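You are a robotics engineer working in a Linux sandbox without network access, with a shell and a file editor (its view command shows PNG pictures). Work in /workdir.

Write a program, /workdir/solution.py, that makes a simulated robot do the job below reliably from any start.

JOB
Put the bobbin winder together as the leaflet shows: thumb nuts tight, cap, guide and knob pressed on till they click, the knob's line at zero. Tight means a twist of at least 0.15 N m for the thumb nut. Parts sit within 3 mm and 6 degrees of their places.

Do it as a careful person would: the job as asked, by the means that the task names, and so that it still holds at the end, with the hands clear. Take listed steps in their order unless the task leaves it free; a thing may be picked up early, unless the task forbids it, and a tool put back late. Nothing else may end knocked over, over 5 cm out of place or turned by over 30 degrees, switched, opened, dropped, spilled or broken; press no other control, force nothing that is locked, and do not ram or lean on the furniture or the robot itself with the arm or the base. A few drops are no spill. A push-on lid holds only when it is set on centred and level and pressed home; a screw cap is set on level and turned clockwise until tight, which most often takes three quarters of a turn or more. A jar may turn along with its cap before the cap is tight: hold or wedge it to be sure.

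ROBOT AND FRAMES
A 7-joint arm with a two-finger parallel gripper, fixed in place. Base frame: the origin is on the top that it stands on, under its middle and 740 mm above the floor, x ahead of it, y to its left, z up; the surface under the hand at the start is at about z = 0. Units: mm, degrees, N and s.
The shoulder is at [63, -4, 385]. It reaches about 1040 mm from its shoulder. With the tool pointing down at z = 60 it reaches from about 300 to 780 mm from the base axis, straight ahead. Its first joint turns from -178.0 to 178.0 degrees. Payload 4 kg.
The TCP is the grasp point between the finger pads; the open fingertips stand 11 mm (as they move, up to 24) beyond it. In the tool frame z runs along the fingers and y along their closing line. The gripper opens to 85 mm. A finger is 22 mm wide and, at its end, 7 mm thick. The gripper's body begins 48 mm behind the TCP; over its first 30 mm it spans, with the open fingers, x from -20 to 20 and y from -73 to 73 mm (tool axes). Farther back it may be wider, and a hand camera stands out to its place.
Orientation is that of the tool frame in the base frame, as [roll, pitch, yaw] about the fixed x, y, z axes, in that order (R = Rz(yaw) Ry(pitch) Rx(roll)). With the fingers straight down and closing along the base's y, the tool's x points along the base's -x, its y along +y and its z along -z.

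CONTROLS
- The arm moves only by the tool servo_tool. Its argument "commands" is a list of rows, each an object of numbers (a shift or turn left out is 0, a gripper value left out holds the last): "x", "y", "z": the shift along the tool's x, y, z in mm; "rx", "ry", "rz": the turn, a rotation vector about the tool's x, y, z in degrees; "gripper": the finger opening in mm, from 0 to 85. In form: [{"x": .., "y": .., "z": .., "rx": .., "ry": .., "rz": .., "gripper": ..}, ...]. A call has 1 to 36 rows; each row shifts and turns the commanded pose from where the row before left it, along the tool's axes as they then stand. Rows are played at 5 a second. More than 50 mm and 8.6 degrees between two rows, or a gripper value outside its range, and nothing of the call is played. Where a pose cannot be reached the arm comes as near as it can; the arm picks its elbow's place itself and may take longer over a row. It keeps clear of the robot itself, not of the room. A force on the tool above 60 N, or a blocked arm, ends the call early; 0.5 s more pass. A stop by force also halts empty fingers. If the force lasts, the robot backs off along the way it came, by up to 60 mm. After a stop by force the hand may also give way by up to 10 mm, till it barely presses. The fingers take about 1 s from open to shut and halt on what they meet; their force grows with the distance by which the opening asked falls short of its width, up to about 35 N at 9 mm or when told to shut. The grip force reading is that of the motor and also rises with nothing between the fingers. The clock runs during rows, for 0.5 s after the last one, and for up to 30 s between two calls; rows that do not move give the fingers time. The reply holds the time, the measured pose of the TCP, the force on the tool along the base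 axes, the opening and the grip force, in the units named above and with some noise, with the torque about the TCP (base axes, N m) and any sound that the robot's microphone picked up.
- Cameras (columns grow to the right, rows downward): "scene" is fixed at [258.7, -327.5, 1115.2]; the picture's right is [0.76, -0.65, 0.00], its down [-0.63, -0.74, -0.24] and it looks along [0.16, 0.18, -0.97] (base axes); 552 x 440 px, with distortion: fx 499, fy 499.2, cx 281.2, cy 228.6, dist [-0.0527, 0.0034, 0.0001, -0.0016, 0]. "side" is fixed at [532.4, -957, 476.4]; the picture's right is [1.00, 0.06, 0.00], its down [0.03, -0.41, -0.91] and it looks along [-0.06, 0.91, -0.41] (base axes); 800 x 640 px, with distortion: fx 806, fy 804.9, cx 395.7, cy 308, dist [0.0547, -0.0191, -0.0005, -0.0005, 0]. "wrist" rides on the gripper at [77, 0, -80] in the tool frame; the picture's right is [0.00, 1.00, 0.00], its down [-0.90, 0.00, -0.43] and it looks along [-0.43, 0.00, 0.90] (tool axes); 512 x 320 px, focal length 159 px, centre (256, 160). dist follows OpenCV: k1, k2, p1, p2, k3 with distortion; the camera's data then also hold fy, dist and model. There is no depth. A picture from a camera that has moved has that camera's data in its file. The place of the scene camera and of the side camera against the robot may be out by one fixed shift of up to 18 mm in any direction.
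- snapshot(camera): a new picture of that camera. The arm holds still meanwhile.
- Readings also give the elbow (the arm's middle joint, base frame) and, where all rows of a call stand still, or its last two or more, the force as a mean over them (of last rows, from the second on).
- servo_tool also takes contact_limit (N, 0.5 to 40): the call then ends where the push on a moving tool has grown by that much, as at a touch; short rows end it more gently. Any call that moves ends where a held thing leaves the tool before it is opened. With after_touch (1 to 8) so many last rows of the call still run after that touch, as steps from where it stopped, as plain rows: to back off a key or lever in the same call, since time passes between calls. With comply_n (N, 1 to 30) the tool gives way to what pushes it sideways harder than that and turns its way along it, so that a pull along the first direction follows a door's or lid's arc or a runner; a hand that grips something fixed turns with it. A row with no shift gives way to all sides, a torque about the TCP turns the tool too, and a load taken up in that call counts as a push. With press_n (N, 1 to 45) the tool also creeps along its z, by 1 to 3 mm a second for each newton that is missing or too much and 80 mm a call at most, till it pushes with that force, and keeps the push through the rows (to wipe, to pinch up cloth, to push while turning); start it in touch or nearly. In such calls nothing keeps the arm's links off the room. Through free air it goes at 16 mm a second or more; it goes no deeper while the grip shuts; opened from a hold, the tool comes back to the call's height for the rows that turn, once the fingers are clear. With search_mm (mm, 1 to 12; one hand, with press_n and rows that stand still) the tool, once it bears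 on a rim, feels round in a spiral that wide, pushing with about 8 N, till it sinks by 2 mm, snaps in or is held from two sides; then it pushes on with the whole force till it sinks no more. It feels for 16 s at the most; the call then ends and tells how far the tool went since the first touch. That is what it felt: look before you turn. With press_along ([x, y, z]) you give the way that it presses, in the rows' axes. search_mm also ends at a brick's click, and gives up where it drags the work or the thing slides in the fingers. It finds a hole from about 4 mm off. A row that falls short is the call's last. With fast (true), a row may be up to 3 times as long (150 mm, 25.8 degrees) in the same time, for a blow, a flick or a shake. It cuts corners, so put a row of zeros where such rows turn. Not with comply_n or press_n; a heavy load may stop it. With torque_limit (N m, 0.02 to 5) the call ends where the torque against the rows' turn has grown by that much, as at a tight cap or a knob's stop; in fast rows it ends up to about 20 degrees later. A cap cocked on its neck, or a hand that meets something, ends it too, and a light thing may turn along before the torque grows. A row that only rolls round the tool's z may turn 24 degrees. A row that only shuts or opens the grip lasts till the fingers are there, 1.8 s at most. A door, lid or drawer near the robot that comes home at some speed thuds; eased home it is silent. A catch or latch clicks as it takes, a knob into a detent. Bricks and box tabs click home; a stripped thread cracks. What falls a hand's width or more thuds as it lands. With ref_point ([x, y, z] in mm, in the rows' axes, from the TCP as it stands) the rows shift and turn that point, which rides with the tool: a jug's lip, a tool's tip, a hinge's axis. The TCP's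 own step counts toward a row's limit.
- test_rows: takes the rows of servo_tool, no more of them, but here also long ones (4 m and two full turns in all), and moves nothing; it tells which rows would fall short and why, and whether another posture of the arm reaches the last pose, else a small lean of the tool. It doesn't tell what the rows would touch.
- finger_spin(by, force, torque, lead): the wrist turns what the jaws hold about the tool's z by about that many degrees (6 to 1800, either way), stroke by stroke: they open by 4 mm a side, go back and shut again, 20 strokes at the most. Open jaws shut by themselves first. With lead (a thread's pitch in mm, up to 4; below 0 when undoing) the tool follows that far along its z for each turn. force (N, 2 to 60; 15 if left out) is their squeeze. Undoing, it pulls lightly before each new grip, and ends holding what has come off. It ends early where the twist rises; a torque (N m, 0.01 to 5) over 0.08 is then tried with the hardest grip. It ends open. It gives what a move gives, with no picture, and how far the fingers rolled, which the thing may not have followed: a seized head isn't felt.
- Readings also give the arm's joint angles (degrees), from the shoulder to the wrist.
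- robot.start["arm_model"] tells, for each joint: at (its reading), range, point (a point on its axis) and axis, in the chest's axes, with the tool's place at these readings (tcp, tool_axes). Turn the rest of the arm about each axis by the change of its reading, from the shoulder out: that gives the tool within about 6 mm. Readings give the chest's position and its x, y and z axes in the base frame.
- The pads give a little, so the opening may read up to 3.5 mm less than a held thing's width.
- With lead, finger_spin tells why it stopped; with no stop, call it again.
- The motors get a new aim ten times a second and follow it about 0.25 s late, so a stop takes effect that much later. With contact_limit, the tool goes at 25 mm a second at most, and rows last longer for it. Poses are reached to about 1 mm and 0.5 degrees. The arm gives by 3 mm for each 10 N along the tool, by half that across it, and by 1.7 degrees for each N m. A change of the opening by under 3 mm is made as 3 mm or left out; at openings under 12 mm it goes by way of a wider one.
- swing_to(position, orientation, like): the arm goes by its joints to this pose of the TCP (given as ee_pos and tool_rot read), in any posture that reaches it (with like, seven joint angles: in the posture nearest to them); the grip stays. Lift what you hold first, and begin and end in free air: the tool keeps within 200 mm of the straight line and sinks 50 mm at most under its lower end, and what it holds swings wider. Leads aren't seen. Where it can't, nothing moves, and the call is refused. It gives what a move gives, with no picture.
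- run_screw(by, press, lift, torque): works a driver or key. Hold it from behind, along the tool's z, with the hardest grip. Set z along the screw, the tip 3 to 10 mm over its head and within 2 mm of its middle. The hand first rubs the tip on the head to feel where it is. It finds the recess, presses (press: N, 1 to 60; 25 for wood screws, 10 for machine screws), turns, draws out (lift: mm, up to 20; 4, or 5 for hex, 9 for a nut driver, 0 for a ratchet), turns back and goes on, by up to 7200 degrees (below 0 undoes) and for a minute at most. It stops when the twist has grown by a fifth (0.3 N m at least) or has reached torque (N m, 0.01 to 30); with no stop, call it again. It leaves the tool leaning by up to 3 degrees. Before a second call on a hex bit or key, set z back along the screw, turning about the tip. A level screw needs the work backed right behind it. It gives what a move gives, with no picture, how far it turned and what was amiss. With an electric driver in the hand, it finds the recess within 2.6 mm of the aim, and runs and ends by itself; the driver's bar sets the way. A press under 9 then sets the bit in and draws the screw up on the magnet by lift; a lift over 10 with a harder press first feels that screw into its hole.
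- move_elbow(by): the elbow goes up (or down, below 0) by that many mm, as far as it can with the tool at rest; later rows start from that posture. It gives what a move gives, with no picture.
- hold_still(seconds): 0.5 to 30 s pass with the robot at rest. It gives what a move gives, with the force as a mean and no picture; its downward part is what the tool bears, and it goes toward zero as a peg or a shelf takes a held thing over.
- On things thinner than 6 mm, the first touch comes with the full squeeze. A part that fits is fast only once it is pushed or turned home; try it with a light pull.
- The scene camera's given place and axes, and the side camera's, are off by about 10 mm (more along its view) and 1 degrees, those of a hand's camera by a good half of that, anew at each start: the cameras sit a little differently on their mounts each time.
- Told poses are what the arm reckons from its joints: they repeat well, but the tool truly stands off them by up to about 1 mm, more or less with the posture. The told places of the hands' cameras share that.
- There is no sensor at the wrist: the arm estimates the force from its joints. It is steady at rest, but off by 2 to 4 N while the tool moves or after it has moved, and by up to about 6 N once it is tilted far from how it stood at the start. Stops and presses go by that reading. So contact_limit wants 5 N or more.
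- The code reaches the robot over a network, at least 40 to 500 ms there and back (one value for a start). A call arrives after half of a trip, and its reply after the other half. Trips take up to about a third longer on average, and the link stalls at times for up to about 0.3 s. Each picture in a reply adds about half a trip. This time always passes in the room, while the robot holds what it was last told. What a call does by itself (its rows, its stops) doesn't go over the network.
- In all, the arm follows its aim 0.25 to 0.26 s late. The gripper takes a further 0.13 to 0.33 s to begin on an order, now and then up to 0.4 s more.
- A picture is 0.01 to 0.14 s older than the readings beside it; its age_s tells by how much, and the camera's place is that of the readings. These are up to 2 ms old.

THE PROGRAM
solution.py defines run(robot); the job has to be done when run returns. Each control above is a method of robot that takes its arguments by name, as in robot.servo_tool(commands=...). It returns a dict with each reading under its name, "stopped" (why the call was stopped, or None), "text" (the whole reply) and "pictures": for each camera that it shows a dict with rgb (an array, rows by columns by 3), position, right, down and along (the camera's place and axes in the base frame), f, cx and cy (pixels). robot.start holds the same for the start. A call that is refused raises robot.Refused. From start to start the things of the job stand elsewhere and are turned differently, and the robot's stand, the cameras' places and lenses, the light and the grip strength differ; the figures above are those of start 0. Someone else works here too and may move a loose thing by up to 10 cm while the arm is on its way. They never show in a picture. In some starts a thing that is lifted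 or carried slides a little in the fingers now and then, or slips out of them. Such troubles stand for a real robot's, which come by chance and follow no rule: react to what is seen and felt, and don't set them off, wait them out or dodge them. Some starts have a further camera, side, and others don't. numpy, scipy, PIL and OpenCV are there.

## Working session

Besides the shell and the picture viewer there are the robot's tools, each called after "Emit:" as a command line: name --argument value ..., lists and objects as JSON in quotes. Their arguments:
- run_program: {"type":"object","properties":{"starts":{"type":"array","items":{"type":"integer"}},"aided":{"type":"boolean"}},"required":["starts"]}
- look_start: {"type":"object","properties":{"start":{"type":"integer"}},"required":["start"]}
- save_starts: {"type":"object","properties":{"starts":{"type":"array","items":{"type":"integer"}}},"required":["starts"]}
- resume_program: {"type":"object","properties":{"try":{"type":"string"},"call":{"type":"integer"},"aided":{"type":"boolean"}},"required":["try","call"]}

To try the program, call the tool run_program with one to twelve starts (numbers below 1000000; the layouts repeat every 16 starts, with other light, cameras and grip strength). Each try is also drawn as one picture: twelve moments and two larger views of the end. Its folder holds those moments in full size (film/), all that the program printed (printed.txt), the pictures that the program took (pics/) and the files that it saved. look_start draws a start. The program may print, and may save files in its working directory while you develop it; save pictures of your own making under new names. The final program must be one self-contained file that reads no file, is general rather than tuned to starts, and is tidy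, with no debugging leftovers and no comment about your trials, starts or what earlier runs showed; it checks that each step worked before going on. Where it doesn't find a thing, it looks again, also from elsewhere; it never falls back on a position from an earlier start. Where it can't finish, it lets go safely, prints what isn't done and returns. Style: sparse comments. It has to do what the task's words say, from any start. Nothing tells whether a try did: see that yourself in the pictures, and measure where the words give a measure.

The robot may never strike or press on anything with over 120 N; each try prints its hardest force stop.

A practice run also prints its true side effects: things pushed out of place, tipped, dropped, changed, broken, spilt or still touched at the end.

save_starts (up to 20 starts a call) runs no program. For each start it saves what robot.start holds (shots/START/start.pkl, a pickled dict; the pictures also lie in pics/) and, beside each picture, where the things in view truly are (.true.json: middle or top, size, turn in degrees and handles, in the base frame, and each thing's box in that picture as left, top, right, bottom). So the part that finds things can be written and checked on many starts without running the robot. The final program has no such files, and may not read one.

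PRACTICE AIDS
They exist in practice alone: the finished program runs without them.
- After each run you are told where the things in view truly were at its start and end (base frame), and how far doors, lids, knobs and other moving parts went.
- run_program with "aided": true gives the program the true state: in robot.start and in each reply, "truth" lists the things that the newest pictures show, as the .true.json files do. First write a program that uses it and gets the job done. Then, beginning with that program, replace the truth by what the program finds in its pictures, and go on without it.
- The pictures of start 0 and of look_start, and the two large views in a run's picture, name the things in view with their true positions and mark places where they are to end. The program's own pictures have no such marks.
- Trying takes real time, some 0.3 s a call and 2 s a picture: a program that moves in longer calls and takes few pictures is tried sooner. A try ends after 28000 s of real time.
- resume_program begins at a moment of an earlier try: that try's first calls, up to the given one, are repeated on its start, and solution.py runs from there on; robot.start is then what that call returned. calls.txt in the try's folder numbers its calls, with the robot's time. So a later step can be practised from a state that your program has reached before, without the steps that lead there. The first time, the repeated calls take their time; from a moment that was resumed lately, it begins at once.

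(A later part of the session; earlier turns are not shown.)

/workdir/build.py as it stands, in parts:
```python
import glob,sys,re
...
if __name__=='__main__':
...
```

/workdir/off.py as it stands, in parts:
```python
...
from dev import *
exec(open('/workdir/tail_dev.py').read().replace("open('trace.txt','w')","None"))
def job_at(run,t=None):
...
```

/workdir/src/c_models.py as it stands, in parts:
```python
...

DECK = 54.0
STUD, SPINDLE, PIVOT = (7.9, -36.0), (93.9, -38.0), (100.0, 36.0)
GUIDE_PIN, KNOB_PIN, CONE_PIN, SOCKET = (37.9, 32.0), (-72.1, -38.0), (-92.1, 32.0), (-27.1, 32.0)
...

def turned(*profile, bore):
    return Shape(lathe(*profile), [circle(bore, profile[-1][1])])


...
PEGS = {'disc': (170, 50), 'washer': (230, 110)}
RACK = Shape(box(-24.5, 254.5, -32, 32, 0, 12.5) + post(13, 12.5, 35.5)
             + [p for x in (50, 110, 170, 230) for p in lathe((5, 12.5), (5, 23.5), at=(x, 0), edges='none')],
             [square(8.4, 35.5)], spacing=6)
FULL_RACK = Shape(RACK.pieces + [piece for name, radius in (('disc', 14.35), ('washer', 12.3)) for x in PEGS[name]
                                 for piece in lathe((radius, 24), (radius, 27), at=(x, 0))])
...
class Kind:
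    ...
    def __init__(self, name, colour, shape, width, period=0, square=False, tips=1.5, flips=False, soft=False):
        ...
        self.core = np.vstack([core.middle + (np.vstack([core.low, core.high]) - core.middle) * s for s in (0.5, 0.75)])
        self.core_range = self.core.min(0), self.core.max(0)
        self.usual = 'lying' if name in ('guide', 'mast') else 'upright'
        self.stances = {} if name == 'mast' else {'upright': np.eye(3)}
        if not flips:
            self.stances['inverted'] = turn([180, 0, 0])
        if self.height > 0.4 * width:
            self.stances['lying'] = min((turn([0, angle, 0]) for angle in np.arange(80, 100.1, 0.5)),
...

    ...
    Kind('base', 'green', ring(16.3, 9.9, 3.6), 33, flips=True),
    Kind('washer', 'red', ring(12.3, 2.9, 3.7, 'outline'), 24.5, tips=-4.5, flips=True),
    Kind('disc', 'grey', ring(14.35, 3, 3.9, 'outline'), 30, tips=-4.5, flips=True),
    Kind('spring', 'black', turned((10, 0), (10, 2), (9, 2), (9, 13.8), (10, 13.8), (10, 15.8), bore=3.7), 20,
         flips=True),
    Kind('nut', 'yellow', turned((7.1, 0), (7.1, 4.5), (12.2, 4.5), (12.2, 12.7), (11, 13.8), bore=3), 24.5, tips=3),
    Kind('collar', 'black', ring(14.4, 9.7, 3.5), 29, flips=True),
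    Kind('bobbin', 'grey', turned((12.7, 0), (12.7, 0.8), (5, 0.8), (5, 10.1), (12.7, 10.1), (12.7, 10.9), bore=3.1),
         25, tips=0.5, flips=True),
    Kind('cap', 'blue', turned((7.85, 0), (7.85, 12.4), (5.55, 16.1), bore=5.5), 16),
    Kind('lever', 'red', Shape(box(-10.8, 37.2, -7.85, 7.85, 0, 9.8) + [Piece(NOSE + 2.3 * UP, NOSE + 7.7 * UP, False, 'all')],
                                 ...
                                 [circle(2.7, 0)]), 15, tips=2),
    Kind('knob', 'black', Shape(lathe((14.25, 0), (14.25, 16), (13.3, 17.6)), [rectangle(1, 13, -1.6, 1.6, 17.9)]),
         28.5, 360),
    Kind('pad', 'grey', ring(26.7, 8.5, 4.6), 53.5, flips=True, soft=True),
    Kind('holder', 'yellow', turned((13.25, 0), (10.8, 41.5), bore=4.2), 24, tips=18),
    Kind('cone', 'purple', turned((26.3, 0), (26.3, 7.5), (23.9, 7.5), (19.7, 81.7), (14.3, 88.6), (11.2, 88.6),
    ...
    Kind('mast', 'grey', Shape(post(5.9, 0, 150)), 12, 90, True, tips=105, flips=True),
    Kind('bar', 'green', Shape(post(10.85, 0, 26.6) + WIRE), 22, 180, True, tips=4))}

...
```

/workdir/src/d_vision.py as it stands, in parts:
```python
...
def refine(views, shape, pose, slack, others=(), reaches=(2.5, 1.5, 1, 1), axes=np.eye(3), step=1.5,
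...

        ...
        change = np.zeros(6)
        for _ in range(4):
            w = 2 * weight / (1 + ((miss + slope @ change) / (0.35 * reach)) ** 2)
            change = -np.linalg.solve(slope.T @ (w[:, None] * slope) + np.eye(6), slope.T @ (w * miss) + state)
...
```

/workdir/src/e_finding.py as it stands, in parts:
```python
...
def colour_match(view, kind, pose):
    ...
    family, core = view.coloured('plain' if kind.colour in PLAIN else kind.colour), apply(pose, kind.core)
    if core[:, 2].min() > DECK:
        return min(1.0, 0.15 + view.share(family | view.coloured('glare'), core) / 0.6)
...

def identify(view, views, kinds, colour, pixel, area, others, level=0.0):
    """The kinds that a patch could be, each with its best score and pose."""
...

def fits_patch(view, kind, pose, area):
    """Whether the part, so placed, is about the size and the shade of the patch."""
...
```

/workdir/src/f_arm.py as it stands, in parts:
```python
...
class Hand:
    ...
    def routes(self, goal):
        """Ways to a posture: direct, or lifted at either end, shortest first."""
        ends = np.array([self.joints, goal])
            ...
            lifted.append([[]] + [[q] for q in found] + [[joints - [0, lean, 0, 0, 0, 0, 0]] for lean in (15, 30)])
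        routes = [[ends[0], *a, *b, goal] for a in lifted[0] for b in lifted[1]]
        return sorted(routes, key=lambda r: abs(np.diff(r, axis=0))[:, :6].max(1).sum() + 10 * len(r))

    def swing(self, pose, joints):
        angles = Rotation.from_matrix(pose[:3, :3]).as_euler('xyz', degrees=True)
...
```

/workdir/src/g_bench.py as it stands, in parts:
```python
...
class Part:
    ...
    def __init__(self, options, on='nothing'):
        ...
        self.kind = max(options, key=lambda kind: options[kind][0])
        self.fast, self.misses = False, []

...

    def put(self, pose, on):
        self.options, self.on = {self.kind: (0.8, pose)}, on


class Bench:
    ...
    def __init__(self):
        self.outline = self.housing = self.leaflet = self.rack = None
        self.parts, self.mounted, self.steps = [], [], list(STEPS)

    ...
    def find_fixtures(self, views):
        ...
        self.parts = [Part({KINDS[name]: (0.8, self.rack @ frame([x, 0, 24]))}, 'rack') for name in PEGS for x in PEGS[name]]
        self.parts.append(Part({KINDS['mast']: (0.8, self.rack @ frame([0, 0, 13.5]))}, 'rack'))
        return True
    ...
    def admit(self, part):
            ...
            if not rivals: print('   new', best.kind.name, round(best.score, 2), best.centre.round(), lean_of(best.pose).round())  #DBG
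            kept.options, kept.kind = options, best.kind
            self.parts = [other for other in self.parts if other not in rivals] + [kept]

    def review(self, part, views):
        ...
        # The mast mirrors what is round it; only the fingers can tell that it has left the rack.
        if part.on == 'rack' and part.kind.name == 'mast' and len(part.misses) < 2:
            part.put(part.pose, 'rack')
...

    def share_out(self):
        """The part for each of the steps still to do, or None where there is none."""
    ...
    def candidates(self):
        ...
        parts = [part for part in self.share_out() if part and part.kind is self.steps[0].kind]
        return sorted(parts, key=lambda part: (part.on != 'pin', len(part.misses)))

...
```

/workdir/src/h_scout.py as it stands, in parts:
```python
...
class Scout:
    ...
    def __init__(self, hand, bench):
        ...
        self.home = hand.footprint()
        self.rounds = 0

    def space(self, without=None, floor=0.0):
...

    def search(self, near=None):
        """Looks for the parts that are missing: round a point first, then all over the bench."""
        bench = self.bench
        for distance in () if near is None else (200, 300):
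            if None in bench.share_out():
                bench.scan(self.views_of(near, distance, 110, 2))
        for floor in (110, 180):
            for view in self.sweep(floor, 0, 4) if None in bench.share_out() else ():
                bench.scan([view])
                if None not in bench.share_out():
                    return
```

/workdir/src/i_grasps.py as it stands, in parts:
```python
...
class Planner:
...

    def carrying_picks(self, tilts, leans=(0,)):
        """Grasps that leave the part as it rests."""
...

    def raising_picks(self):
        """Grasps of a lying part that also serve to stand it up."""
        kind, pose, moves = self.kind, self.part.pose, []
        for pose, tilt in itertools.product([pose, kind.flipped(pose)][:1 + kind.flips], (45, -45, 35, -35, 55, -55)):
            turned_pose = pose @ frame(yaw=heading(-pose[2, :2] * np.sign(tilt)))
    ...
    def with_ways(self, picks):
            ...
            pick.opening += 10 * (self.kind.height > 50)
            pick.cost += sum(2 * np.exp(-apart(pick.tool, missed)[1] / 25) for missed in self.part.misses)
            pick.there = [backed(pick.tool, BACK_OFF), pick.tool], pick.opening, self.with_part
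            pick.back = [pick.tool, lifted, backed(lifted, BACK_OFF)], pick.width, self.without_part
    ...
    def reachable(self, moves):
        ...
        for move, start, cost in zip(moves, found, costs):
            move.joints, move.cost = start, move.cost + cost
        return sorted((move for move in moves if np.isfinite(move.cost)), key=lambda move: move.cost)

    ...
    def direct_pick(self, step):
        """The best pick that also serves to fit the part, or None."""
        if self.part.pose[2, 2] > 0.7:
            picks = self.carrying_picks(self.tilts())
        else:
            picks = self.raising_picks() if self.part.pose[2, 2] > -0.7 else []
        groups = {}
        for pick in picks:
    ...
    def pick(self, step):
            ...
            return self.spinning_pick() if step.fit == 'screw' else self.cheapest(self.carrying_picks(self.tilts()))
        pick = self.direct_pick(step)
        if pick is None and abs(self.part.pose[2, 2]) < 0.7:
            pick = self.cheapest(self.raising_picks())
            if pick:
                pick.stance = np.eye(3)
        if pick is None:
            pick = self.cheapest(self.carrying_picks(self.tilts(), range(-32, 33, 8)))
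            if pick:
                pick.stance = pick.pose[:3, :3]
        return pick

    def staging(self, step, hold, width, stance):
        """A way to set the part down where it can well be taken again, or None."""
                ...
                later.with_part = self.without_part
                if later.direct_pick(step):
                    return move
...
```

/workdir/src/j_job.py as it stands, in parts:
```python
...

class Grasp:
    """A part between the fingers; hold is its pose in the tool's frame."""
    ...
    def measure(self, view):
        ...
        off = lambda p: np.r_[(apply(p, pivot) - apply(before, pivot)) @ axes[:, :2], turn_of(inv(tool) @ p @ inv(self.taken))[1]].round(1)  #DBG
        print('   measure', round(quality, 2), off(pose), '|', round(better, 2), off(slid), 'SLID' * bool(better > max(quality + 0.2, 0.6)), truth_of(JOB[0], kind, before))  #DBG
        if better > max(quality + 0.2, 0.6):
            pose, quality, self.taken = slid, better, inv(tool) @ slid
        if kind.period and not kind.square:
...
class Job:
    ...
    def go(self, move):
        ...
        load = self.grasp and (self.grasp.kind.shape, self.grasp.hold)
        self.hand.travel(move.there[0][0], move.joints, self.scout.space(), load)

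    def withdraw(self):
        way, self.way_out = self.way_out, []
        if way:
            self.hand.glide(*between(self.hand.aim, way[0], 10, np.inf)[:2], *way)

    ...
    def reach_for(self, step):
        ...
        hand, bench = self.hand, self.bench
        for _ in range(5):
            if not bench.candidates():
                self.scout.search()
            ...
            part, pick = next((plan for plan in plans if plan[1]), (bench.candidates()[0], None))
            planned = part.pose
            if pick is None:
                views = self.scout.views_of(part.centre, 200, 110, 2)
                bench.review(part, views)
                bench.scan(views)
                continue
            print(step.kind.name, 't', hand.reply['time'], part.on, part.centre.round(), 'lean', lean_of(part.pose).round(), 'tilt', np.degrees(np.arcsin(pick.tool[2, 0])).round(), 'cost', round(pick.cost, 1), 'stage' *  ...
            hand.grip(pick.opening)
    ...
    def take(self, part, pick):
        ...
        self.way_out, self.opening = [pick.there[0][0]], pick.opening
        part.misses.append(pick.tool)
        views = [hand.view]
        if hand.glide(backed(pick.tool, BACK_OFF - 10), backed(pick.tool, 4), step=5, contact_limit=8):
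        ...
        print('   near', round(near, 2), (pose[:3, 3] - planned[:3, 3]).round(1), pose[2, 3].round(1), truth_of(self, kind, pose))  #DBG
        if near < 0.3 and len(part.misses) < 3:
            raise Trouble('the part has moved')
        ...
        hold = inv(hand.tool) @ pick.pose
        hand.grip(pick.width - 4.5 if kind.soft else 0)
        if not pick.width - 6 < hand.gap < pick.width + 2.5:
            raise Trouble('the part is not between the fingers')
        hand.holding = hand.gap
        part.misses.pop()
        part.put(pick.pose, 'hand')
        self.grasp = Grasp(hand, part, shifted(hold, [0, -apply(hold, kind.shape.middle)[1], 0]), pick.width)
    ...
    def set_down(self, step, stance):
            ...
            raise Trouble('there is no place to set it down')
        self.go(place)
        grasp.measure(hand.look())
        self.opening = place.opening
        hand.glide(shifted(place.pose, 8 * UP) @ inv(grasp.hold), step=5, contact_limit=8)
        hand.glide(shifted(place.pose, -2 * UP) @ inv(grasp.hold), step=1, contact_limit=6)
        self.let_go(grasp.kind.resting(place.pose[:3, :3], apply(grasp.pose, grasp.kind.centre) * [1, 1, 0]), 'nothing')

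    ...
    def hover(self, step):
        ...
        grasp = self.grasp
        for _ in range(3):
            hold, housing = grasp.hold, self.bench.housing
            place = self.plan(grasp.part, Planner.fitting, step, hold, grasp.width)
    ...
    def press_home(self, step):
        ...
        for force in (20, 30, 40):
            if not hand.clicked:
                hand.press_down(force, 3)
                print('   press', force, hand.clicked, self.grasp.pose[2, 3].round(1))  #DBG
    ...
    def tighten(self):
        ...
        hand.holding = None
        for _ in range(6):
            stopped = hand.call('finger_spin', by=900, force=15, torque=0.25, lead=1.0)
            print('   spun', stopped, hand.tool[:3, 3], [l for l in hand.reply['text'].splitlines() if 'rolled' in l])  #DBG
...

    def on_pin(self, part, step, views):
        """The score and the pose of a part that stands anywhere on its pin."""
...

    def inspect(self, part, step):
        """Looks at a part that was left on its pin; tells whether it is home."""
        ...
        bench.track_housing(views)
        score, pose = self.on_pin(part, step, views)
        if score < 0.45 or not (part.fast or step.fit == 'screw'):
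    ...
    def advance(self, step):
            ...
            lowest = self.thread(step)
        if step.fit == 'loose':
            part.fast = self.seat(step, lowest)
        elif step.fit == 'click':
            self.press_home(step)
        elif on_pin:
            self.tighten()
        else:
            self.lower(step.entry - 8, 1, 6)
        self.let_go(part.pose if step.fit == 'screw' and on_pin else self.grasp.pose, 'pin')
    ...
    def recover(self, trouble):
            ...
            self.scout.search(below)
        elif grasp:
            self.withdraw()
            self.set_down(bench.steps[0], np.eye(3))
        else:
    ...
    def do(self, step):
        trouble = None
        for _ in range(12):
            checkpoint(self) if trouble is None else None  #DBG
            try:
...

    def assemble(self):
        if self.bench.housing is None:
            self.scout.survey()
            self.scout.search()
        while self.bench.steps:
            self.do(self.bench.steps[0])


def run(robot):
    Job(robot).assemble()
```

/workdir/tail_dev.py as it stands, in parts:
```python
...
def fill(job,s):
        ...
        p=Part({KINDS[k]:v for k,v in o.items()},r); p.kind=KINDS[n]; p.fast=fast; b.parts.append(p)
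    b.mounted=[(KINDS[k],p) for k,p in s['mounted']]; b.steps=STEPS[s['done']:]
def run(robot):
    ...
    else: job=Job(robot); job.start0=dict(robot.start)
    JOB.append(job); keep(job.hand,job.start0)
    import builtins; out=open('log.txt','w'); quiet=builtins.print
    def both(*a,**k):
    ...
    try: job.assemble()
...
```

View /workdir/v/show.png

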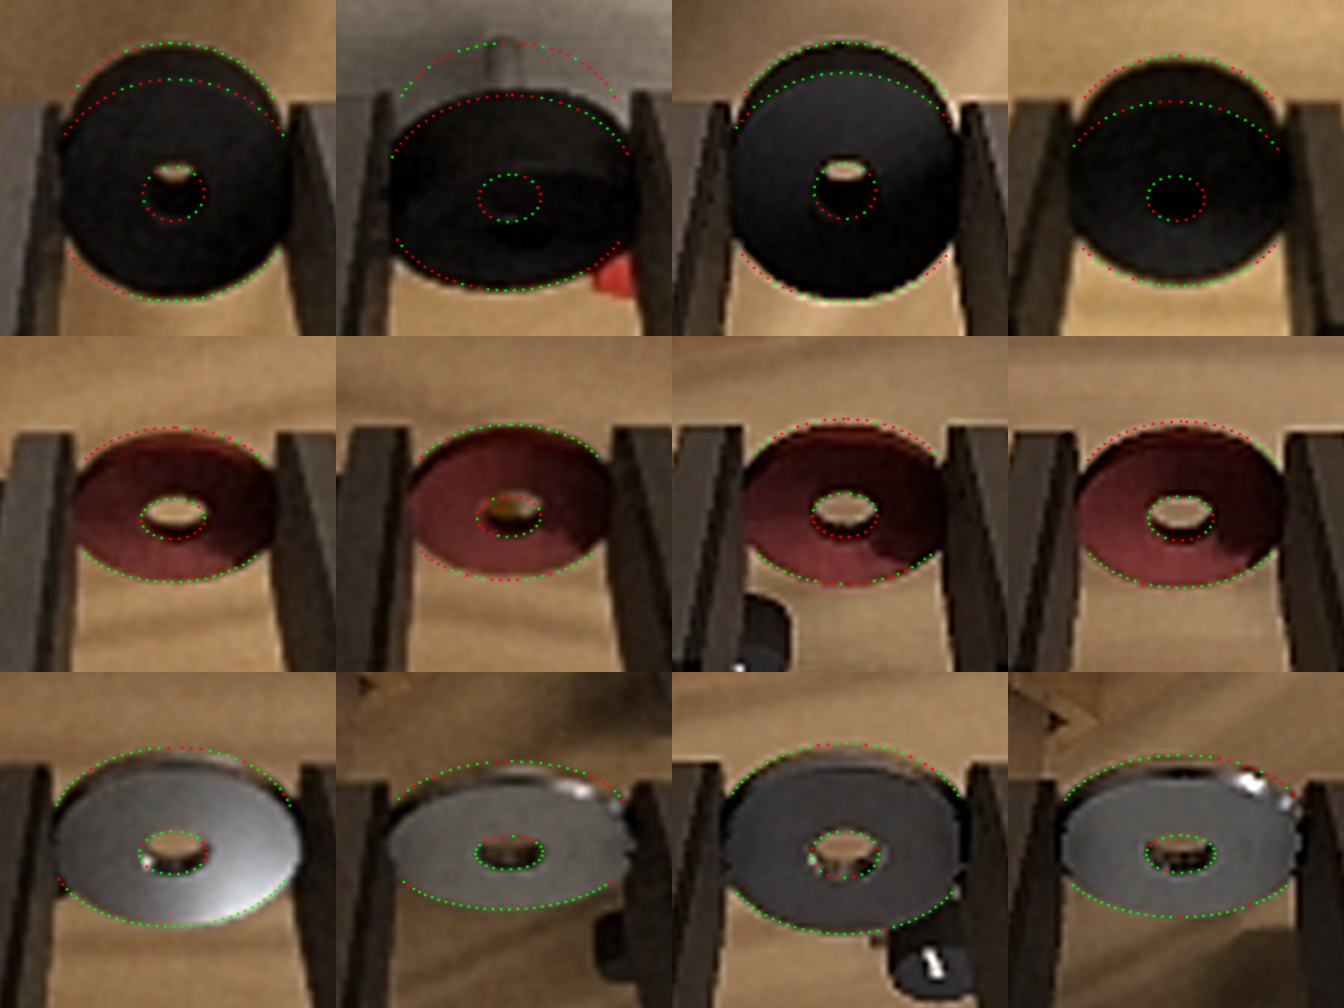

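```bash
cd /workdir && cat > ed.py <<'E'
def sub(f,a,b,n=1):
    f='/workdir/'+f if f.endswith('.py') else __import__('glob').glob(f'/workdir/src/{f}*')[0]
    s=open(f).read(); assert s.count(a)>=1,(f,a); open(f,'w').write(s.replace(a,b) if n==0 else s.replace(a,b,n))
def span(f,a,b,new):
    """replace from a up to (not including) b; b None = end"""
    f='/workdir/'+f if f.endswith('.py') else __import__('glob').glob(f'/workdir/src/{f}*')[0]
    s=open(f).read(); i=s.index(a); j=len(s) if b is None else s.index(b,i+1); open(f,'w').write(s[:i]+new+s[j:])
E
python - <<'E'
from ed import *
# ---- models
sub('c',"ring(12.3, 2.9, 3.7, 'outline')","ring(12.25, 2.7, 3.8, 'outline')")
sub('c',"ring(14.35, 3, 3.9, 'outline')","ring(14.45, 2.9, 3.9, 'outline')")
sub('c',"ring(14.4, 9.7, 3.5)","ring(14.2, 9.4, 3.5)")
sub('c',"(('disc', 14.35), ('washer', 12.3))","(('disc', 14.45), ('washer', 12.25))")
sub('c','''def turned(*profile, bore):
    return Shape(lathe(*profile), [circle(bore, profile[-1][1])])''','''def turned(*profile, bore, under=()):
    return Shape(lathe(*profile), [circle(bore, profile[-1][1])] + [circle(radius, 0) for radius in under])''')
sub('c',"(11, 13.8), bore=3), 24.5, tips=3)","(11, 13.8), bore=3, under=(3.9, 6.8)),\n         24.5, tips=3)")
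sub('c',"(5.55, 16.1), bore=5.5)","(5.55, 16.1), bore=5.5, under=(3.9, 7.5))")
sub('c',"(13.3, 17.6)), [rectangle(1, 13, -1.6, 1.6, 17.9)]),\n         28.5, 360)","(13.3, 17.6)),\n                                [rectangle(1, 13, -1.6, 1.6, 17.9), circle(3.9, 0), circle(13.9, 0)]), 28.5, 360)")
sub('c',"(10.8, 41.5), bore=4.2)","(10.8, 41.5), bore=4.2, under=(4.8,))")
sub('c',"Shape(post(10.85, 0, 26.6) + WIRE), 22, 180, True, tips=4)","Shape(post(10.85, 0, 26.6) + WIRE, [square(7, 0)]), 22, 180, True, tips=7)")
sub('c',"        self.core_range = self.core.min(0), self.core.max(0)\n","        self.core_range = self.core.min(0), self.core.max(0)\n        self.body = np.vstack([core.low, core.high]) if name == 'bar' else shape.corners\n")
sub('c',"if self.height > 0.4 * width:","if self.height > 0.15 * width:")

# ---- finding
span('e','def identify(','def fits_patch','''def guesses_near(views, kind, stance, spot, reach, others=()):
    """For each turn of a part that rests so near the spot, its likeliest pose and a rough score."""
    period = (180 if kind.flips else 360) if stance == 'lying' else kind.period
    shifts = level_grid(reach, max(0.9 * views[0].grain(spot), 1.2))
    poses = [kind.resting(turn([0, 0, yaw]) @ kind.stances[stance], spot)
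             for yaw in np.arange(0, max(period, 1), 8 if kind.shape.radius > 50 else 15)]
    return [best_shift(views, kind.shape, pose, shifts, others) for pose in poses]


def best_of(guesses, count, views, kind, others):
    fits = [judge(views, kind, pose, others) for pose, _ in sorted(guesses, key=lambda guess: -guess[1])[:count]]
    return max(fits, key=lambda fit: fit[0], default=(0.0, None))


def identify(view, views, kinds, colour, pixel, area, others):
    """The kinds that a patch could be, each with its best score and pose."""
    views = best_views(views, view.on_level(pixel, 10) + np.vstack([level_grid(10, 10), 15 * UP]), others) or [view]
    options = {}
    for kind in kinds:
        if kind.colour != colour and not (colour == 'plain' and kind.colour in PLAIN):
            continue
        for stance, rotation in kind.stances.items():
            spot = view.on_level(pixel, apply(kind.resting(rotation), kind.centre)[2]) * [1, 1, 0]
            if fits_patch(view, kind, kind.resting(rotation, spot), area):
                guesses = guesses_near(views[:2], kind, stance, spot, 7)
                score, pose = best_of(guesses, 3 if stance == kind.usual else 1, views, kind, others)
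                score *= 1 if stance == kind.usual else 0.85
                if score > options.get(kind, (0.1,))[0]:
                    options[kind] = score, pose
    return options


def seek(views, kind, spots, reach, others):
    """The best score and pose for a part that rests in any stance near one of the spots, clear of other things."""
    taken = cKDTree(np.vstack([apply(pose, shape.skin()) for shape, pose in others]))
    fits = []
    for stance in kind.stances:
        guesses = [guess for spot in spots for guess in guesses_near(views, kind, stance, spot, reach, others)]
        free = [guess for guess in guesses if taken.query(apply(guess[0], kind.core.mean(0) + [0, 0, 0]))[0] > 0
                and not crowded(taken, kind, guess[0])]
        fits.append(best_of(free, 3 + len(spots) // 4, views, kind, others))
    print('   seek', kind.name, {s: (round(f[0], 2), f[1] is not None and apply(f[1], kind.centre).round()) for s, f in zip(kind.stances, fits)})  #DBG
    return max(fits, key=lambda fit: fit[0])


def crowded(taken, kind, pose):
    """Whether points of other things lie within the part."""
    near = taken.data[taken.query_ball_point(apply(pose, kind.shape.middle), kind.shape.radius)]
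    local = apply(inv(pose), near.reshape(-1, 3))
    return any((local @ piece.normals.T < piece.offsets - 1.2).all(1).any() for piece in kind.shape.pieces)


''')
sub('e','''        free = [guess for guess in guesses if taken.query(apply(guess[0], kind.core.mean(0) + [0, 0, 0]))[0] > 0
                and not crowded(taken, kind, guess[0])]''','''        free = [guess for guess in guesses if not crowded(taken, kind, guess[0])]''')
sub('e',"if core[:, 2].min() > DECK:","if core[:, 2].min() > DECK - 8:")

# ---- arm
sub('f','''        routes = [[ends[0], *a, *b, goal] for a in lifted[0] for b in lifted[1]]
''','''        routes = [[ends[0], *a, *b, goal] for a in lifted[0] for b in lifted[1]]
        for bearing, a, b in itertools.product((0, 35, -35), lifted[0][1:3], lifted[1][1:3]):
            routes.append([ends[0], *a, *(np.r_[bearing, 0, 0, 85, wrist] for wrist in ends[:, 4:]), *b, goal])
''')
sub('f','"""Ways to a posture: direct, or lifted at either end, shortest first."""','"""Ways to a posture: direct, lifted at either end, or with the wrist turned on high; shortest first."""')

# ---- bench
sub('g',"        self.fast, self.misses = False, []","        self.fast, self.misses, self.stirred = False, 0, False")
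sub('g','''    def put(self, pose, on):
        self.options, self.on = {self.kind: (0.8, pose)}, on''','''    def put(self, pose, on):
        pose = self.kind.flipped(pose) if self.kind.flips and pose[2, 2] < -0.7 else pose
        self.options, self.on = {self.kind: (0.8, pose)}, on''')
sub('g',"len(part.misses) < 2","part.misses < 2")
sub('g',"(part.on != 'pin', len(part.misses))","(part.on != 'pin', part.misses)")
sub('g',"        self.parts, self.mounted, self.steps = [], [], list(STEPS)","        self.parts, self.mounted, self.steps, self.surveyed = [], [], list(STEPS), False")
sub('g',"            kept.options, kept.kind = options, best.kind\n","            kept.options, kept.kind = options, best.kind\n            kept.stirred |= self.surveyed and not rivals\n")
sub('g','''    def share_out(self):''','''    def settle(self, part, views):
        """Finds out how a part rests that has been dropped or moved."""
        floor = apply(part.pose, part.kind.shape.corners)[:, 2].min()
        level = min((0.0, RACK_TOP, DECK), key=lambda level: abs(level - floor))
        score, pose = seek(views, part.kind, [np.r_[part.centre[:2], level]], 10, self.things(part))
        part.options[part.kind], part.stirred = (score, part.pose if pose is None else pose), False
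        if max(score for score, _ in part.options.values()) < 0.2:
            self.parts.remove(part)

    def comb(self, views, fixture, spots):
        """Seeks the missing parts on a fixture's top, where they do not stand out by their colour."""
        for kind in self.missing():
            score, pose = seek(views, kind, apply(fixture, spots), 25, self.things())
            if score > 0.5:
                self.parts.append(Part({kind: (score, pose)}))
                self.parts[-1].stirred = True

    def missing(self):
        return {step.kind for step, part in zip(self.steps, self.share_out()) if part is None}

    def on_pin(self, part, views):
        """The score and the pose of the next step's part, if it stands anywhere on its pin."""
        step, others = self.steps[0], self.things(part)
        kind, seat = step.kind, self.housing @ step.seat
        start, slack = seat @ frame(yaw=heading((inv(seat) @ part.pose)[:, 0])), (0.5, 0.5, 1.5, 0, 0, 4)
        shifts = np.arange(0, step.entry - step.height + 2, 0.5)[:, None] * UP
        home = judge(views, kind, start, others, slack)
        high = best_shift(views, kind.shape, start, shifts, others)[0]
        high = judge(views, kind, high, others, (0.7, 0.7, 1.5, 4, 4, 4))
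        print('   on pin', round(home[0], 2), (inv(seat) @ home[1])[:3, 3].round(1), '|', round(high[0], 2), (inv(seat) @ high[1])[:3, 3].round(1), lean_of(high[1]).round(), part.fast, truth_of(JOB[0], kind, home[1]))  #DBG
        return high if high[0] > home[0] + 0.15 else home

    def share_out(self):''')
sub('g',"self.rack @ frame([0, 0, 13.5])","self.rack @ frame([0, 0, RACK_TOP + 1])")
sub('c',"DECK = 54.0\n","DECK, RACK_TOP = 54.0, 12.5\n")
sub('c',"box(-24.5, 254.5, -32, 32, 0, 12.5) + post(13, 12.5, 35.5)","box(-24.5, 254.5, -32, 32, 0, RACK_TOP) + post(13, RACK_TOP, 35.5)")
sub('c',"lathe((5, 12.5), (5, 23.5)","lathe((5, RACK_TOP), (5, 23.5)")

# ---- scout
sub('h',"        self.rounds = 0\n","        self.rounds, self.dead_ends = 0, []\n")
span('h',"    def search(self",None,'''    def search(self, near=None):
        """Looks for the parts that are missing, first where one was lost."""
        bench = self.bench
        looks = [self.search_bench, self.search_housing, self.search_rack]
        if near is not None:
            tops = (self.search_housing, HOUSING, bench.housing), (self.search_rack, RACK, bench.rack)
            first = [look for look, shape, pose in tops if inside(hull(apply(pose, shape.corners)[:, :2]), near) > -80]
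            looks = [lambda: bench.scan(self.views_of(near, 230, 110, 2))] + sorted(looks, key=lambda look: look not in first)
        for look in looks:
            if bench.missing():
                look()

    def search_bench(self):
        for view in itertools.chain(self.sweep(110, 0, 4), self.sweep(180, 0, 4)):
            self.bench.scan([view])
            if not self.bench.missing():
                return

    def search_housing(self):
        bench, step = self.bench, self.bench.steps[0]
        views = self.views_of(apply(bench.housing, DECK * UP), 230, 130, 4)
        bench.scan(views)
        if step.kind in bench.missing():
            part = Part({step.kind: (0, bench.housing @ step.seat)}, 'pin')
            part.options[step.kind] = bench.on_pin(part, views)
            bench.parts += [part] * bool(part.score > 0.55)
        bench.comb(views, bench.housing, [(x, y, DECK) for x in np.linspace(-108, 108, 7) for y in (-52, -17, 17, 52)])

    def search_rack(self):
        bench = self.bench
        views = self.views_of(apply(bench.rack, [115, 0, RACK_TOP]), 240, 130, 3)
        bench.scan(views)
        bench.comb(views, bench.rack, [(x, y, RACK_TOP) for x in np.linspace(20, 236, 7) for y in (-15, 15)])
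''')

# ---- grasps
span('i',"    def carrying_picks(","    def raising_picks",'''    def carrying_picks(self, tilts, leans=(0,), shifts=(0,)):
        """Grasps with the closing line about level."""
        kind, pose = self.kind, self.part.pose
        corners = apply(pose, kind.body)
        floor, height = corners[:, 2].min(), np.ptp(corners[:, 2])
        foot = np.r_[apply(pose, kind.shape.middle)[:2], floor]
        standing = abs(pose[2, 2]) > 0.98
        tips = (kind.tips if self.part.on == 'rack' else max(kind.tips, 0.4)) if standing else max(1.5, height / 2 - 8)
        all_round = standing and not kind.square
        first = heading(pose[:, 0 if standing else 2])
        moves = []
        for side in first + np.arange(0, 360, (5 if self.fine else 15) if all_round else 90):
            place = frame(foot, yaw=side)
            width = kind.width if all_round else np.ptp(corners @ place[:3, 1])
            held = pose @ frame(yaw=(side - first) * np.sign(pose[2, 2])) if all_round and not kind.period else pose
            for tilt, lean, shift in itertools.product(tilts, (0,) if all_round else leans, shifts):
                cost = 0.012 * abs(tilt) + 0.008 * max(-tilt, 0) + 0.1 * abs(lean) + 0.1 * abs(shift)
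                grasp = shifted(level_grasp(width, height, tips, tilt, lean), [shift, 0, 0])
                if width < 70:
                    moves.append(Move(place @ grasp, held, width, cost + (abs(width - kind.width) > 4)))
        return self.with_ways(moves)

    def turning_pick(self):
        """A grasp after which a quarter turn about the closing line brings the part nearer to upright."""
        kind, picks = self.kind, []
        for pick in self.carrying_picks((-50, -45, -40, 40, 45, 50), shifts=(0, -5, 5) if kind.square else (0,)):
            pick.stance = turn(-90 * np.sign(pick.tool[2, 0]) * pick.tool[:3, 1]) @ pick.pose[:3, :3]
            before, after = (abs(r[2, 2]) if kind.flips else r[2, 2] for r in (pick.pose, pick.stance))
            if after > before + 0.5 and apply(kind.resting(pick.stance), kind.centre)[2] < max(kind.width, kind.height):
                picks.append(pick)
        return self.cheapest(picks)

''')
sub('i','''        """Grasps of a lying part that also serve to stand it up."""
        kind, pose, moves = self.kind, self.part.pose, []
''','''        """Grasps of a long, lying part that also serve to stand it up."""
        kind, pose, moves = self.kind, self.part.pose, []
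        if abs(pose[2, 2]) > 0.7 or kind.height < 1.5 * kind.width:
            return []
''')
sub('i',"            pick.cost += sum(2 * np.exp(-apart(pick.tool, missed)[1] / 25) for missed in self.part.misses)\n","")
sub('i','''            move.joints, move.cost = start, move.cost + cost
''','''            gaps = [apart(move.tool, pose) for pose in self.scout.dead_ends]
            move.joints = start
            move.cost += cost + sum(3 * np.exp(-angle / 25) for distance, angle in gaps if distance < 50)
''')
sub('i','''        if self.part.pose[2, 2] > 0.7:
            picks = self.carrying_picks(self.tilts())
        else:
            picks = self.raising_picks() if self.part.pose[2, 2] > -0.7 else []
''','''        picks = self.carrying_picks(self.tilts()) if self.part.pose[2, 2] > 0.7 else self.raising_picks()
''')
span('i',"        pick = self.direct_pick(step)\n        if pick is None and","    def staging",'''        pick = self.direct_pick(step)
        if pick is None and self.part.pose[2, 2] < 0.7:
            pick = self.cheapest(self.raising_picks()) or self.turning_pick()
            if pick and pick.stance is None:
                pick.stance = np.eye(3)
        if pick is None:
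            pick = self.cheapest(self.carrying_picks(self.tilts(), range(-32, 33, 8)))
            if pick:
                pick.stance = pick.pose[:3, :3]
        return pick

''')
sub('i',"                if later.direct_pick(step):","                if later.direct_pick(step) or stance[2, 2] < 0.7 and not later.raising_picks() and later.turning_pick():")

# ---- job
sub('j',"        if better > max(quality + 0.2, 0.6):\n","        if quality < 0.5 and better > 0.6 and better > quality + 0.25:\n")
sub('j',"'SLID' * bool(better > max(quality + 0.2, 0.6))","'SLID' * bool(quality < 0.5 and better > 0.6 and better > quality + 0.25)")
sub('j','''        self.hand.travel(move.there[0][0], move.joints, self.scout.space(), load)
''','''        try:
            self.hand.travel(move.there[0][0], move.joints, self.scout.space(), load)
        except NoWay:
            self.scout.dead_ends.append(move.tool)
            raise
''')
sub('j','''        for _ in range(5):
            if not bench.candidates():''','''        for _ in range(6):
            if not bench.candidates():''')
sub('j','''            planned = part.pose
            if pick is None:
                views = self.scout.views_of(part.centre, 200, 110, 2)
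                bench.review(part, views)
                bench.scan(views)
                continue
''','''            planned = part.pose
            if pick is None or part.stirred:
                views = self.scout.views_of(part.centre, 170, 90, 3) or [hand.view]
                (bench.settle if part.on == 'nothing' else bench.review)(part, views)
                bench.scan(views)
                continue
''')
sub('j',"        part.misses.append(pick.tool)\n","        part.misses += 1\n        self.scout.dead_ends.append(pick.tool)\n")
sub('j',"        part.misses.pop()\n","        part.misses -= 1\n        self.scout.dead_ends.pop()\n")
sub('j',"len(part.misses) < 3","part.misses < 3")
sub('j','''        hand.grip(pick.width - 4.5 if kind.soft else 0)
        if not pick.width - 6 < hand.gap < pick.width + 2.5:''','''        hand.grip(pick.width - SQUASH if kind.soft else 0)
        if not -6 - SQUASH * kind.soft < hand.gap - pick.width < 2.5 or hand.reply['gripper_force'] < 3:''')
sub('j',"class Grasp:","SQUASH = 11.0\n\n\nclass Grasp:")
sub('j','''        self.let_go(grasp.kind.resting(''','''        grasp.part.stirred = stance[2, 2] < 0.7 or lean_of(grasp.part.pose) > 10
        self.let_go(grasp.kind.resting(''')
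sub('j','''        for _ in range(3):
            hold, housing = grasp.hold, self.bench.housing''','''        for _ in range(4):
            hold, housing = grasp.hold, self.bench.housing''')
sub('j','''            self.go(place)
            self.sight(step)
''','''            try:
                self.go(place)
            except NoWay:
                continue
            self.sight(step)
''')
span('j',"    def on_pin(self","    def inspect(self","")
sub('j',"self.on_pin(part, step, views)","bench.on_pin(part, views)",0)
sub('j','''        if step.fit == 'loose':
            part.fast = self.seat(step, lowest)
        elif step.fit == 'click':
            self.press_home(step)
''','''        if step.fit == 'loose':
            part.fast = self.seat(step, lowest)
        elif step.fit == 'click':
            if on_pin and step.kind.period:
                seat = self.bench.housing @ step.seat
                hand.glide(shifted(seat, self.grasp.pose[:3, 3] - seat[:3, 3]) @ inv(self.grasp.hold), torque_limit=0.6)
            self.press_home(step)
''')
sub('j','''            if not hand.clicked:
                hand.press_down''','''            if not hand.clicked and not part.fast:
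                hand.press_down''')
sub('j',"        elif grasp:\n            self.withdraw()\n            self.set_down(bench.steps[0], np.eye(3))","        elif grasp:\n            self.withdraw()\n            self.set_down(bench.steps[0], np.eye(3) if grasp.pose[2, 2] > 0.7 else grasp.pose[:3, :3])")
sub('j',"        for _ in range(12):\n            checkpoint","        for _ in range(24):\n            checkpoint")
span('j',"    def assemble(self):",None,'''    def assemble(self):
        if not self.bench.surveyed:
            self.scout.survey()
            self.scout.search()
            self.bench.surveyed = True
        while self.bench.steps:
            self.do(self.bench.steps[0])

    def retire(self):
        """Puts down what may still be held and takes the hand clear."""
        hand = self.hand
        hand.holding = None
        if self.grasp:
            hand.glide(shifted(hand.tool, -self.grasp.pose[2, 3] * UP), step=5, contact_limit=6)
            self.let_go(self.grasp.pose, 'nothing')
        hand.grip(self.opening)
        self.withdraw()
        hand.glide(shifted(hand.tool, 60 * UP), step=10, contact_limit=10)


def run(robot):
    job = Job(robot)
    try:
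        job.assemble()
    except (Trouble, robot.Refused) as trouble:
        print(f'Stopped: {trouble}.')
    job.retire()
    left = [step.kind.name for step in job.bench.steps]
    print(f'Not done: {", ".join(left)}.' if left else 'The bobbin winder is assembled.')
''')
sub('tail_dev.py',"b.steps=STEPS[s['done']:]","b.steps=STEPS[s['done']:]; b.surveyed=True")
sub('tail_dev.py',"    except Exception: print(traceback.format_exc()); quiet(traceback.format_exc()[-600:])\n","    except Trouble as e: print('END',e); quiet('END',e)\n    except Exception: print(traceback.format_exc()); quiet(traceback.format_exc()[-600:])\n    job.retire()\n")
sub('tail_dev.py',"    JOB.append(job); keep(job.hand,job.start0)\n","    JOB.append(job); keep(job.hand,job.start0)\n")
E
python build.py tail_dev.py; cat > t27.py <<'E'
from off import *
from inhand import load
LOG,state=load('014_start3'); job=job_at('014_start3',880); JOB.append(job)
V=lambda *ts:[e['view']() for e in LOG if any(abs(e['time']-t)<1 for t in ts)]
k=KINDS['nut']; oth=job.bench.fixtures()
for ts,p in(((897,),(709,-126)),((897,902),(709,-126)),((914,),(741,-102)),((919,),(741,-102)),((914,919,924),(741,-102)),((941,944,948),(661,-125))):
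    t=time.time(); seek(V(*ts),k,[np.r_[p,0.]],10,oth); print(ts,round(time.time()-t,1))
E
OMP_NUM_THREADS=1 python t27.py; grep -n "122[34].* s\|^.* 1224.9" runs/014_start8/calls.txt
```

```text
2127 lines
   seek nut {'upright': (np.float64(0.71), array([ 709., -126.,    9.])), 'inverted': (np.float64(0.17), array([ 707., -121.,    5.])), 'lying': (np.float64(0.33), array([ 708., -127.,   12.]))}
(897,) 0.2
   seek nut {'upright': (np.float64(0.74), array([ 709., -127.,    9.])), 'inverted': (np.float64(0.16), array([ 708., -121.,    5.])), 'lying': (np.float64(0.37), array([ 707., -124.,   12.]))}
(897, 902) 0.3
   seek nut {'upright': (np.float64(0.84), array([ 741., -102.,    9.])), 'inverted': (np.float64(0.84), array([ 742., -103.,    5.])), 'lying': (np.float64(0.47), array([ 740., -102.,   12.]))}
(914,) 0.1
   seek nut {'upright': (np.float64(0.64), array([ 741., -101.,    8.])), 'inverted': (np.float64(0.76), array([ 742., -102.,    5.])), 'lying': (np.float64(0.53), array([ 740., -101.,   12.]))}
(919,) 0.1
   seek nut {'upright': (np.float64(0.6), array([ 741., -102.,    8.])), 'inverted': (np.float64(0.72), array([ 741., -103.,    5.])), 'lying': (np.float64(0.33), array([ 740., -102.,   12.]))}
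(914, 919, 924) 0.4
   seek nut {'upright': (np.float64(0.66), array([ 662., -125.,    8.])), 'inverted': (np.float64(0.52), array([ 662., -127.,    5.])), 'lying': (np.float64(0.48), array([ 661., -123.,   12.]))}
(941, 944, 948) 0.3
554:554 1223.6 s hold_still
555:555 1223.7 s snapshot
556:556 1224.9 s hold_still
```

```bash
cd /workdir && echo 014_start8 > resume.txt; cat > lg.sh <<'E'
#!/bin/bash
# lg.sh RUN [from-pattern] [lines]
grep -v "track\|  new\|gone" /workdir/runs/$1*/log.txt | sed -n "/${2:-.}/,\$p" | head -${3:-60} | cut -c1-${4:-170}
E
chmod +x lg.sh
```

```text
(no output)
```

Emit:
resume_program --try "014_start8" --call 556 --aided true

```text
start 8: the program ran to its end; ended at 1515 s after 179 calls; force stops 0; side effects: none; picture: runs/015_start8/film.png
truly, at the start (base frame, mm): winder housing middle [496.0, -124.0, 58.0], turned 46.0 degrees; tension base middle [255.0, -204.0, 5.0], turned 118.0 degrees; felt washer middle [286.0, 187.0, 26.0], turned -45.0 degrees; tension disc middle [244.0, 230.0, 26.0], turned -45.0 degrees; tension disc middle [329.0, 145.0, 26.0], turned -45.0 degrees; felt washer middle [371.0, 103.0, 26.0], turned -45.0 degrees; tension spring middle [438.0, 3.0, 8.0], turned -111.0 degrees; stop lever middle [391.0, -29.0, 5.0], turned 126.0 degrees; drive collar middle [592.0, -351.0, 5.0], turned -156.0 degrees; empty bobbin middle [319.0, -345.0, 6.0], turned -88.0 degrees; felt pad middle [191.0, -61.0, 5.0], turned 84.0 degrees; cone holder middle [506.0, 38.0, 21.0], turned -74.0 degrees; quilting thread cone middle [329.0, 405.0, 50.0], turned -79.0 degrees; square mast middle [208.0, 265.0, 89.0], turned -45.0 degrees; eyelet bar middle [808.0, -201.0, 14.0], turned 161.0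 degrees; thumb nut middle [202.0, 105.0, 7.0], turned 137.0 degrees
truly, at the end (base frame, mm): winder housing middle [496.0, -124.0, 58.0], turned 46.0 degrees; tension base middle [528.0, -144.0, 59.0], turned 148.0 degrees; felt washer middle [527.0, -143.0, 74.0], turned -104.0 degrees; tension disc middle [527.0, -143.0, 71.0], turned -59.0 degrees; tension disc middle [528.0, -144.0, 68.0], turned -90.0 degrees; felt washer middle [527.0, -143.0, 65.0], turned -75.0 degrees; stop lever middle [554.0, -41.0, 69.0], turned -44.0 degrees; drive collar middle [589.0, -83.0, 59.0], turned 157.0 degrees; empty bobbin middle [589.0, -83.0, 70.0], turned 172.0 degrees; felt pad middle [409.0, -168.0, 59.0], turned 89.0 degrees; cone holder middle [409.0, -167.0, 84.0], turned 31.0 degrees; quilting thread cone middle [409.0, -167.0, 113.0], turned 56.0 degrees; square mast middle [454.0, -121.0, 129.0], turned -134.0 degrees; eyelet bar middle [454.0, -122.0, 198.0], turned 46.0 degrees; thumb nut middle [527.0, -143.0, 99.0], turned 51.0 degrees; thumb nut middle [540.0, -27.0, 81.0], turned -46.0 degrees
resume /workdir/runs/014_start8/state_01224.9.pkl 1224.9
left 0 cpu 5
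```

```bash
cd /workdir && ./lg.sh 015_start8 . 70 150; grep "servo_tool 1 {}" runs/015_start8/trace.txt | head -3 | cut -c1-160; ls runs/015_start8/film
```

```text
pad t 1226.1 nothing [191. -61.   4.] lean 0.0 tilt -40.0 cost 0.8 
   review {'pad': 0.78} [190.2 -60.7   4.2]
   near 0.63 [ 0.5 -0.3  0.4] 0.4 T[-0.1 -0.3 -0.4] tilt 0/0
   measure 0.38 [0.1 0.1 0.1] | 0.52 [-2.1 -0.2 11.5]  T[-0.8  0.1  1.4] tilt 0/0
   measure 0.51 [-0.   0.1  0.1] | 0.5 [0.  0.1 0.3]  T[0.  0.1 1.1] tilt 0/0
   measure 0.42 [-0.  -0.1  0.1] | 0.43 [ 0.  -0.   0.3]  T[-0.   0.3  1.4] tilt 0/0
   enter 0.0 BLOCKED -2.5 off [ 0.2 -0.4] F [0.6, 0.2, 0.8]
   felt -9.6 off [ 0.6 -0.8] stopped in row 5: it sank and bears again, or is held from two sides; the commanded pose is now the measured one ['chest 
   measure 0.18 [-0.1  0.4 -0. ] | 0.51 [-9.8 -0.1  7.4]  T[-20.1  -0.1 -21. ] tilt 3/6
   down 53.2 want 54.0 [-0.2  1.  -0.8] 0.18
   on pin 0.7 [ 0.1 -0.1 -0.2] | 0.73 [ 0.1  0.  -0.3] 1.0 False T[-0.  -0.1 -0.5] tilt 0/0
   on pin 0.84 [-0.1 -0.2 -0.2] | 0.86 [-0.  -0.2 -0.3] 1.0 False T[ 0.5  0.1 -0.3] tilt 0/0
   inspect 0.84 [-0.1 -0.2 -0.2] 0
holder t 1291.0 nothing [505.  38.  21.] lean 0.0 tilt 10.0 cost 0.1 
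   review {'nut': 0.26, 'holder': 0.58} [505.3  37.8  20.5]
   near 0.72 [ 0.4  0.1 -0.2] -0.4 T[ 0.   0.3 -0.7] tilt 0/0
   measure 0.71 [ 0.  -0.1 -0.1] | 0.73 [-0.  -0.  -1.2]  T[ 0.3  0.4 -0.2] tilt 0/0
   measure 0.4 [1.4 0.  0.1] | 0.91 [ 3.6  0.3 -5. ] SLID T[-0.4 -0.4  5.1] tilt 0/0
   measure 0.83 [0.1 0.  0.1] | 0.7 [-3.6 -0.  11.2]  T[-3.3 -0.4  3.3] tilt 5/0
   enter 0.0  -6.6 off [-0.7  0.2] F [-2.6, -0.5, 2.1]
   measure 0.45 [ 0.5  0.1 -0. ] | 0.88 [-0.4 -0.1 -4. ] SLID T[-3.5 -0.2  3.1] tilt 0/0
   down 67.1 want 63.3 [0.  0.4 4.1] 0.88
   on pin 0.94 [0.4 0.1 0.9] | 0.97 [0.5 0.  3.6] 1.0 False T[-0.8  0.2  0.8] tilt 0/0
   on pin 0.87 [0.7 0.1 0.9] | 0.87 [0.7 0.1 1.7] 0.0 False T[-0.1  0.3  1. ] tilt 0/0
   inspect 0.87 [0.7 0.1 0.9] 0
cone t 1358.0 nothing [329. 405.  45.] lean 0.0 tilt 0.0 cost 0.0 
   review {'cone': 0.82} [329.2 404.9  44.7]
   near 0.65 [-0.2 -0.1 -0. ] 0.1 T[-0.2 -0.1  0.1] tilt 0/0
   measure 0.66 [ 0.2  0.3 -0. ] | 0.66 [ 0.2  0.2 -0. ]  T[-0.1  0.1  0. ] tilt 0/0
   measure 0.58 [-0.1  0.  -0.3] | 0.57 [-0.1  0.  -0.4]  T[ 0.3 -0.2  0.7] tilt 0/0
   measure 0.54 [-0.  -0.  -0.3] | 0.54 [-0.2 -0.  -0.6]  T[0.6 0.5 0.5] tilt 0/0
   enter 0.0  -6.0 off [1.1 0.3] F [-0.4, -0.8, -1.2]
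   measure 0.62 [ 0.4 -0.   0.2] | 0.62 [ 0.4 -0.1  0.3]  T[-0.   0.3  0.5] tilt 1/0
   down 63.3 want 63.3 [1.7 0.9 0.3] 0.62
   on pin 0.76 [ 0.5  0.3 -0.8] | 0.77 [ 0.5  0.4 -0.6] 0.0 True T[ 0.3  0.2 -0.8] tilt 0/0
   inspect 0.76 [ 0.5  0.3 -0.8] 0
mast t 1412.5 rack [208. 265.  88.] lean 0.0 tilt 10.0 cost 0.1 
   review {'mast': 0.43} [207.5 265.8  88.5]
   near 0.76 [ 0.2 -0.1 -0.1] 13.4 T[ 0.8  0.3 -0.4] tilt 0/0
   measure 0.63 [0.4 0.  0.1] | 0.58 [ -9.3  -0.3 -31.7]  T[ 1.4  0.2 -0. ] tilt 0/0
   measure 0.87 [0.3 0.4 0.1] | 0.88 [ 1.1  0.4 -0.3]  T[ 0.8 -0.1  0.3] tilt 0/0
   measure 0.91 [0.4 0.4 0.1] | 0.89 [ 1.1  0.4 -0.3]  T[ 0.8  0.3 -0.4] tilt 1/1
   enter 0.0  -6.5 off [ 0.2 -0.5] F [0.4, -0.4, -0.3]
   measure 0.74 [0.3 0.3 0. ] | 0.76 [ 3.4 -0.2 -3.8]  T[0.3 0.4 0.1] tilt 0/0
   down 54.0 want 53.9 [ 0.5 -0.4 -0. ] 0.74
   on pin 0.87 [ 0.1  0.1 -0.3] | 0.88 [ 0.4  0.2 -0.2] 0.0 True T[-0.2 -0.  -0. ] tilt 0/0
   inspect 0.87 [ 0.1  0.1 -0.3] 1.0
bar t 1465.3 nothing [ 807. -201.   13.] lean 0.0 tilt 20.0 cost 0.2 
   review {'base': 0.41, 'bar': 0.65} [ 807.8 -201.7   13.2]
   near 0.57 [-0.5  0.2 -0.2] -0.3 T[ 0.8 -0.7 -0.8] tilt 0/0
   measure 0.61 [-0.3 -0.1  0. ] | 0.67 [-0.9 -0.2 -5.3]  T[-0.4 -0.1 -0.5] tilt 0/0
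   measure 0.67 [-0.4 -0.  -0.1] | 0.67 [-0.5  0.  -0.2]  T[-1.1 -0.2 -0.1] tilt 0/0
   measure 0.66 [-0.5  0.  -0. ] | 0.67 [ -4.8   0.3 -27.2]  T[-0.3 -0.1 -0.7] tilt 1/0
   enter 0.0  -5.6 off [ 0.4 -0.4] F [0.5, 0.7, 0.7]
   measure 0.62 [-0.4  0.  -0. ] | 0.63 [ -4.8   0.3 -27.1]  T[-0.1 -0.  -0.6] tilt 0/0
   down 185.3 want 186.1 [ 0.  -0.2 -0.7] 0.62
   on pin 0.72 [-0.2 -0.1 -0.8] | 0.7 [-0.2 -0.4 -0.7] 1.0 True T[0.2 0.  0.3] tilt 0/0
   inspect 0.72 [-0.2 -0.1 -0.8] 0.2
1228.0 servo_tool 1 {} [471.6, -260.5, 131.8] F [-1.4, -0.2, -0.2] M [0.15, 0.12, -0.13] gap 68.5 0.0 None []
1241.9 servo_tool 1 {} [194.7, -65.1, 25.2] F [0.4, -0.1, 2.2] M [-0.19, 0.14, 0.26] gap 44.8 6.5 None []
1272.4 servo_tool 1 {} [413.5, -172.6, 77.4] F [-0.3, 0.9, 1.2] M [-0.17, 0.06, 0.29] gap 64.3 0.1 None []
00_0s.png
01_43s.png
02_86s.png
03_146s.png
04_204s.png
05_287s.png
06_400s.png
07_660s.png
08_872s.png
09_1141s.png
10_1337s.png
11_1515s.png
```

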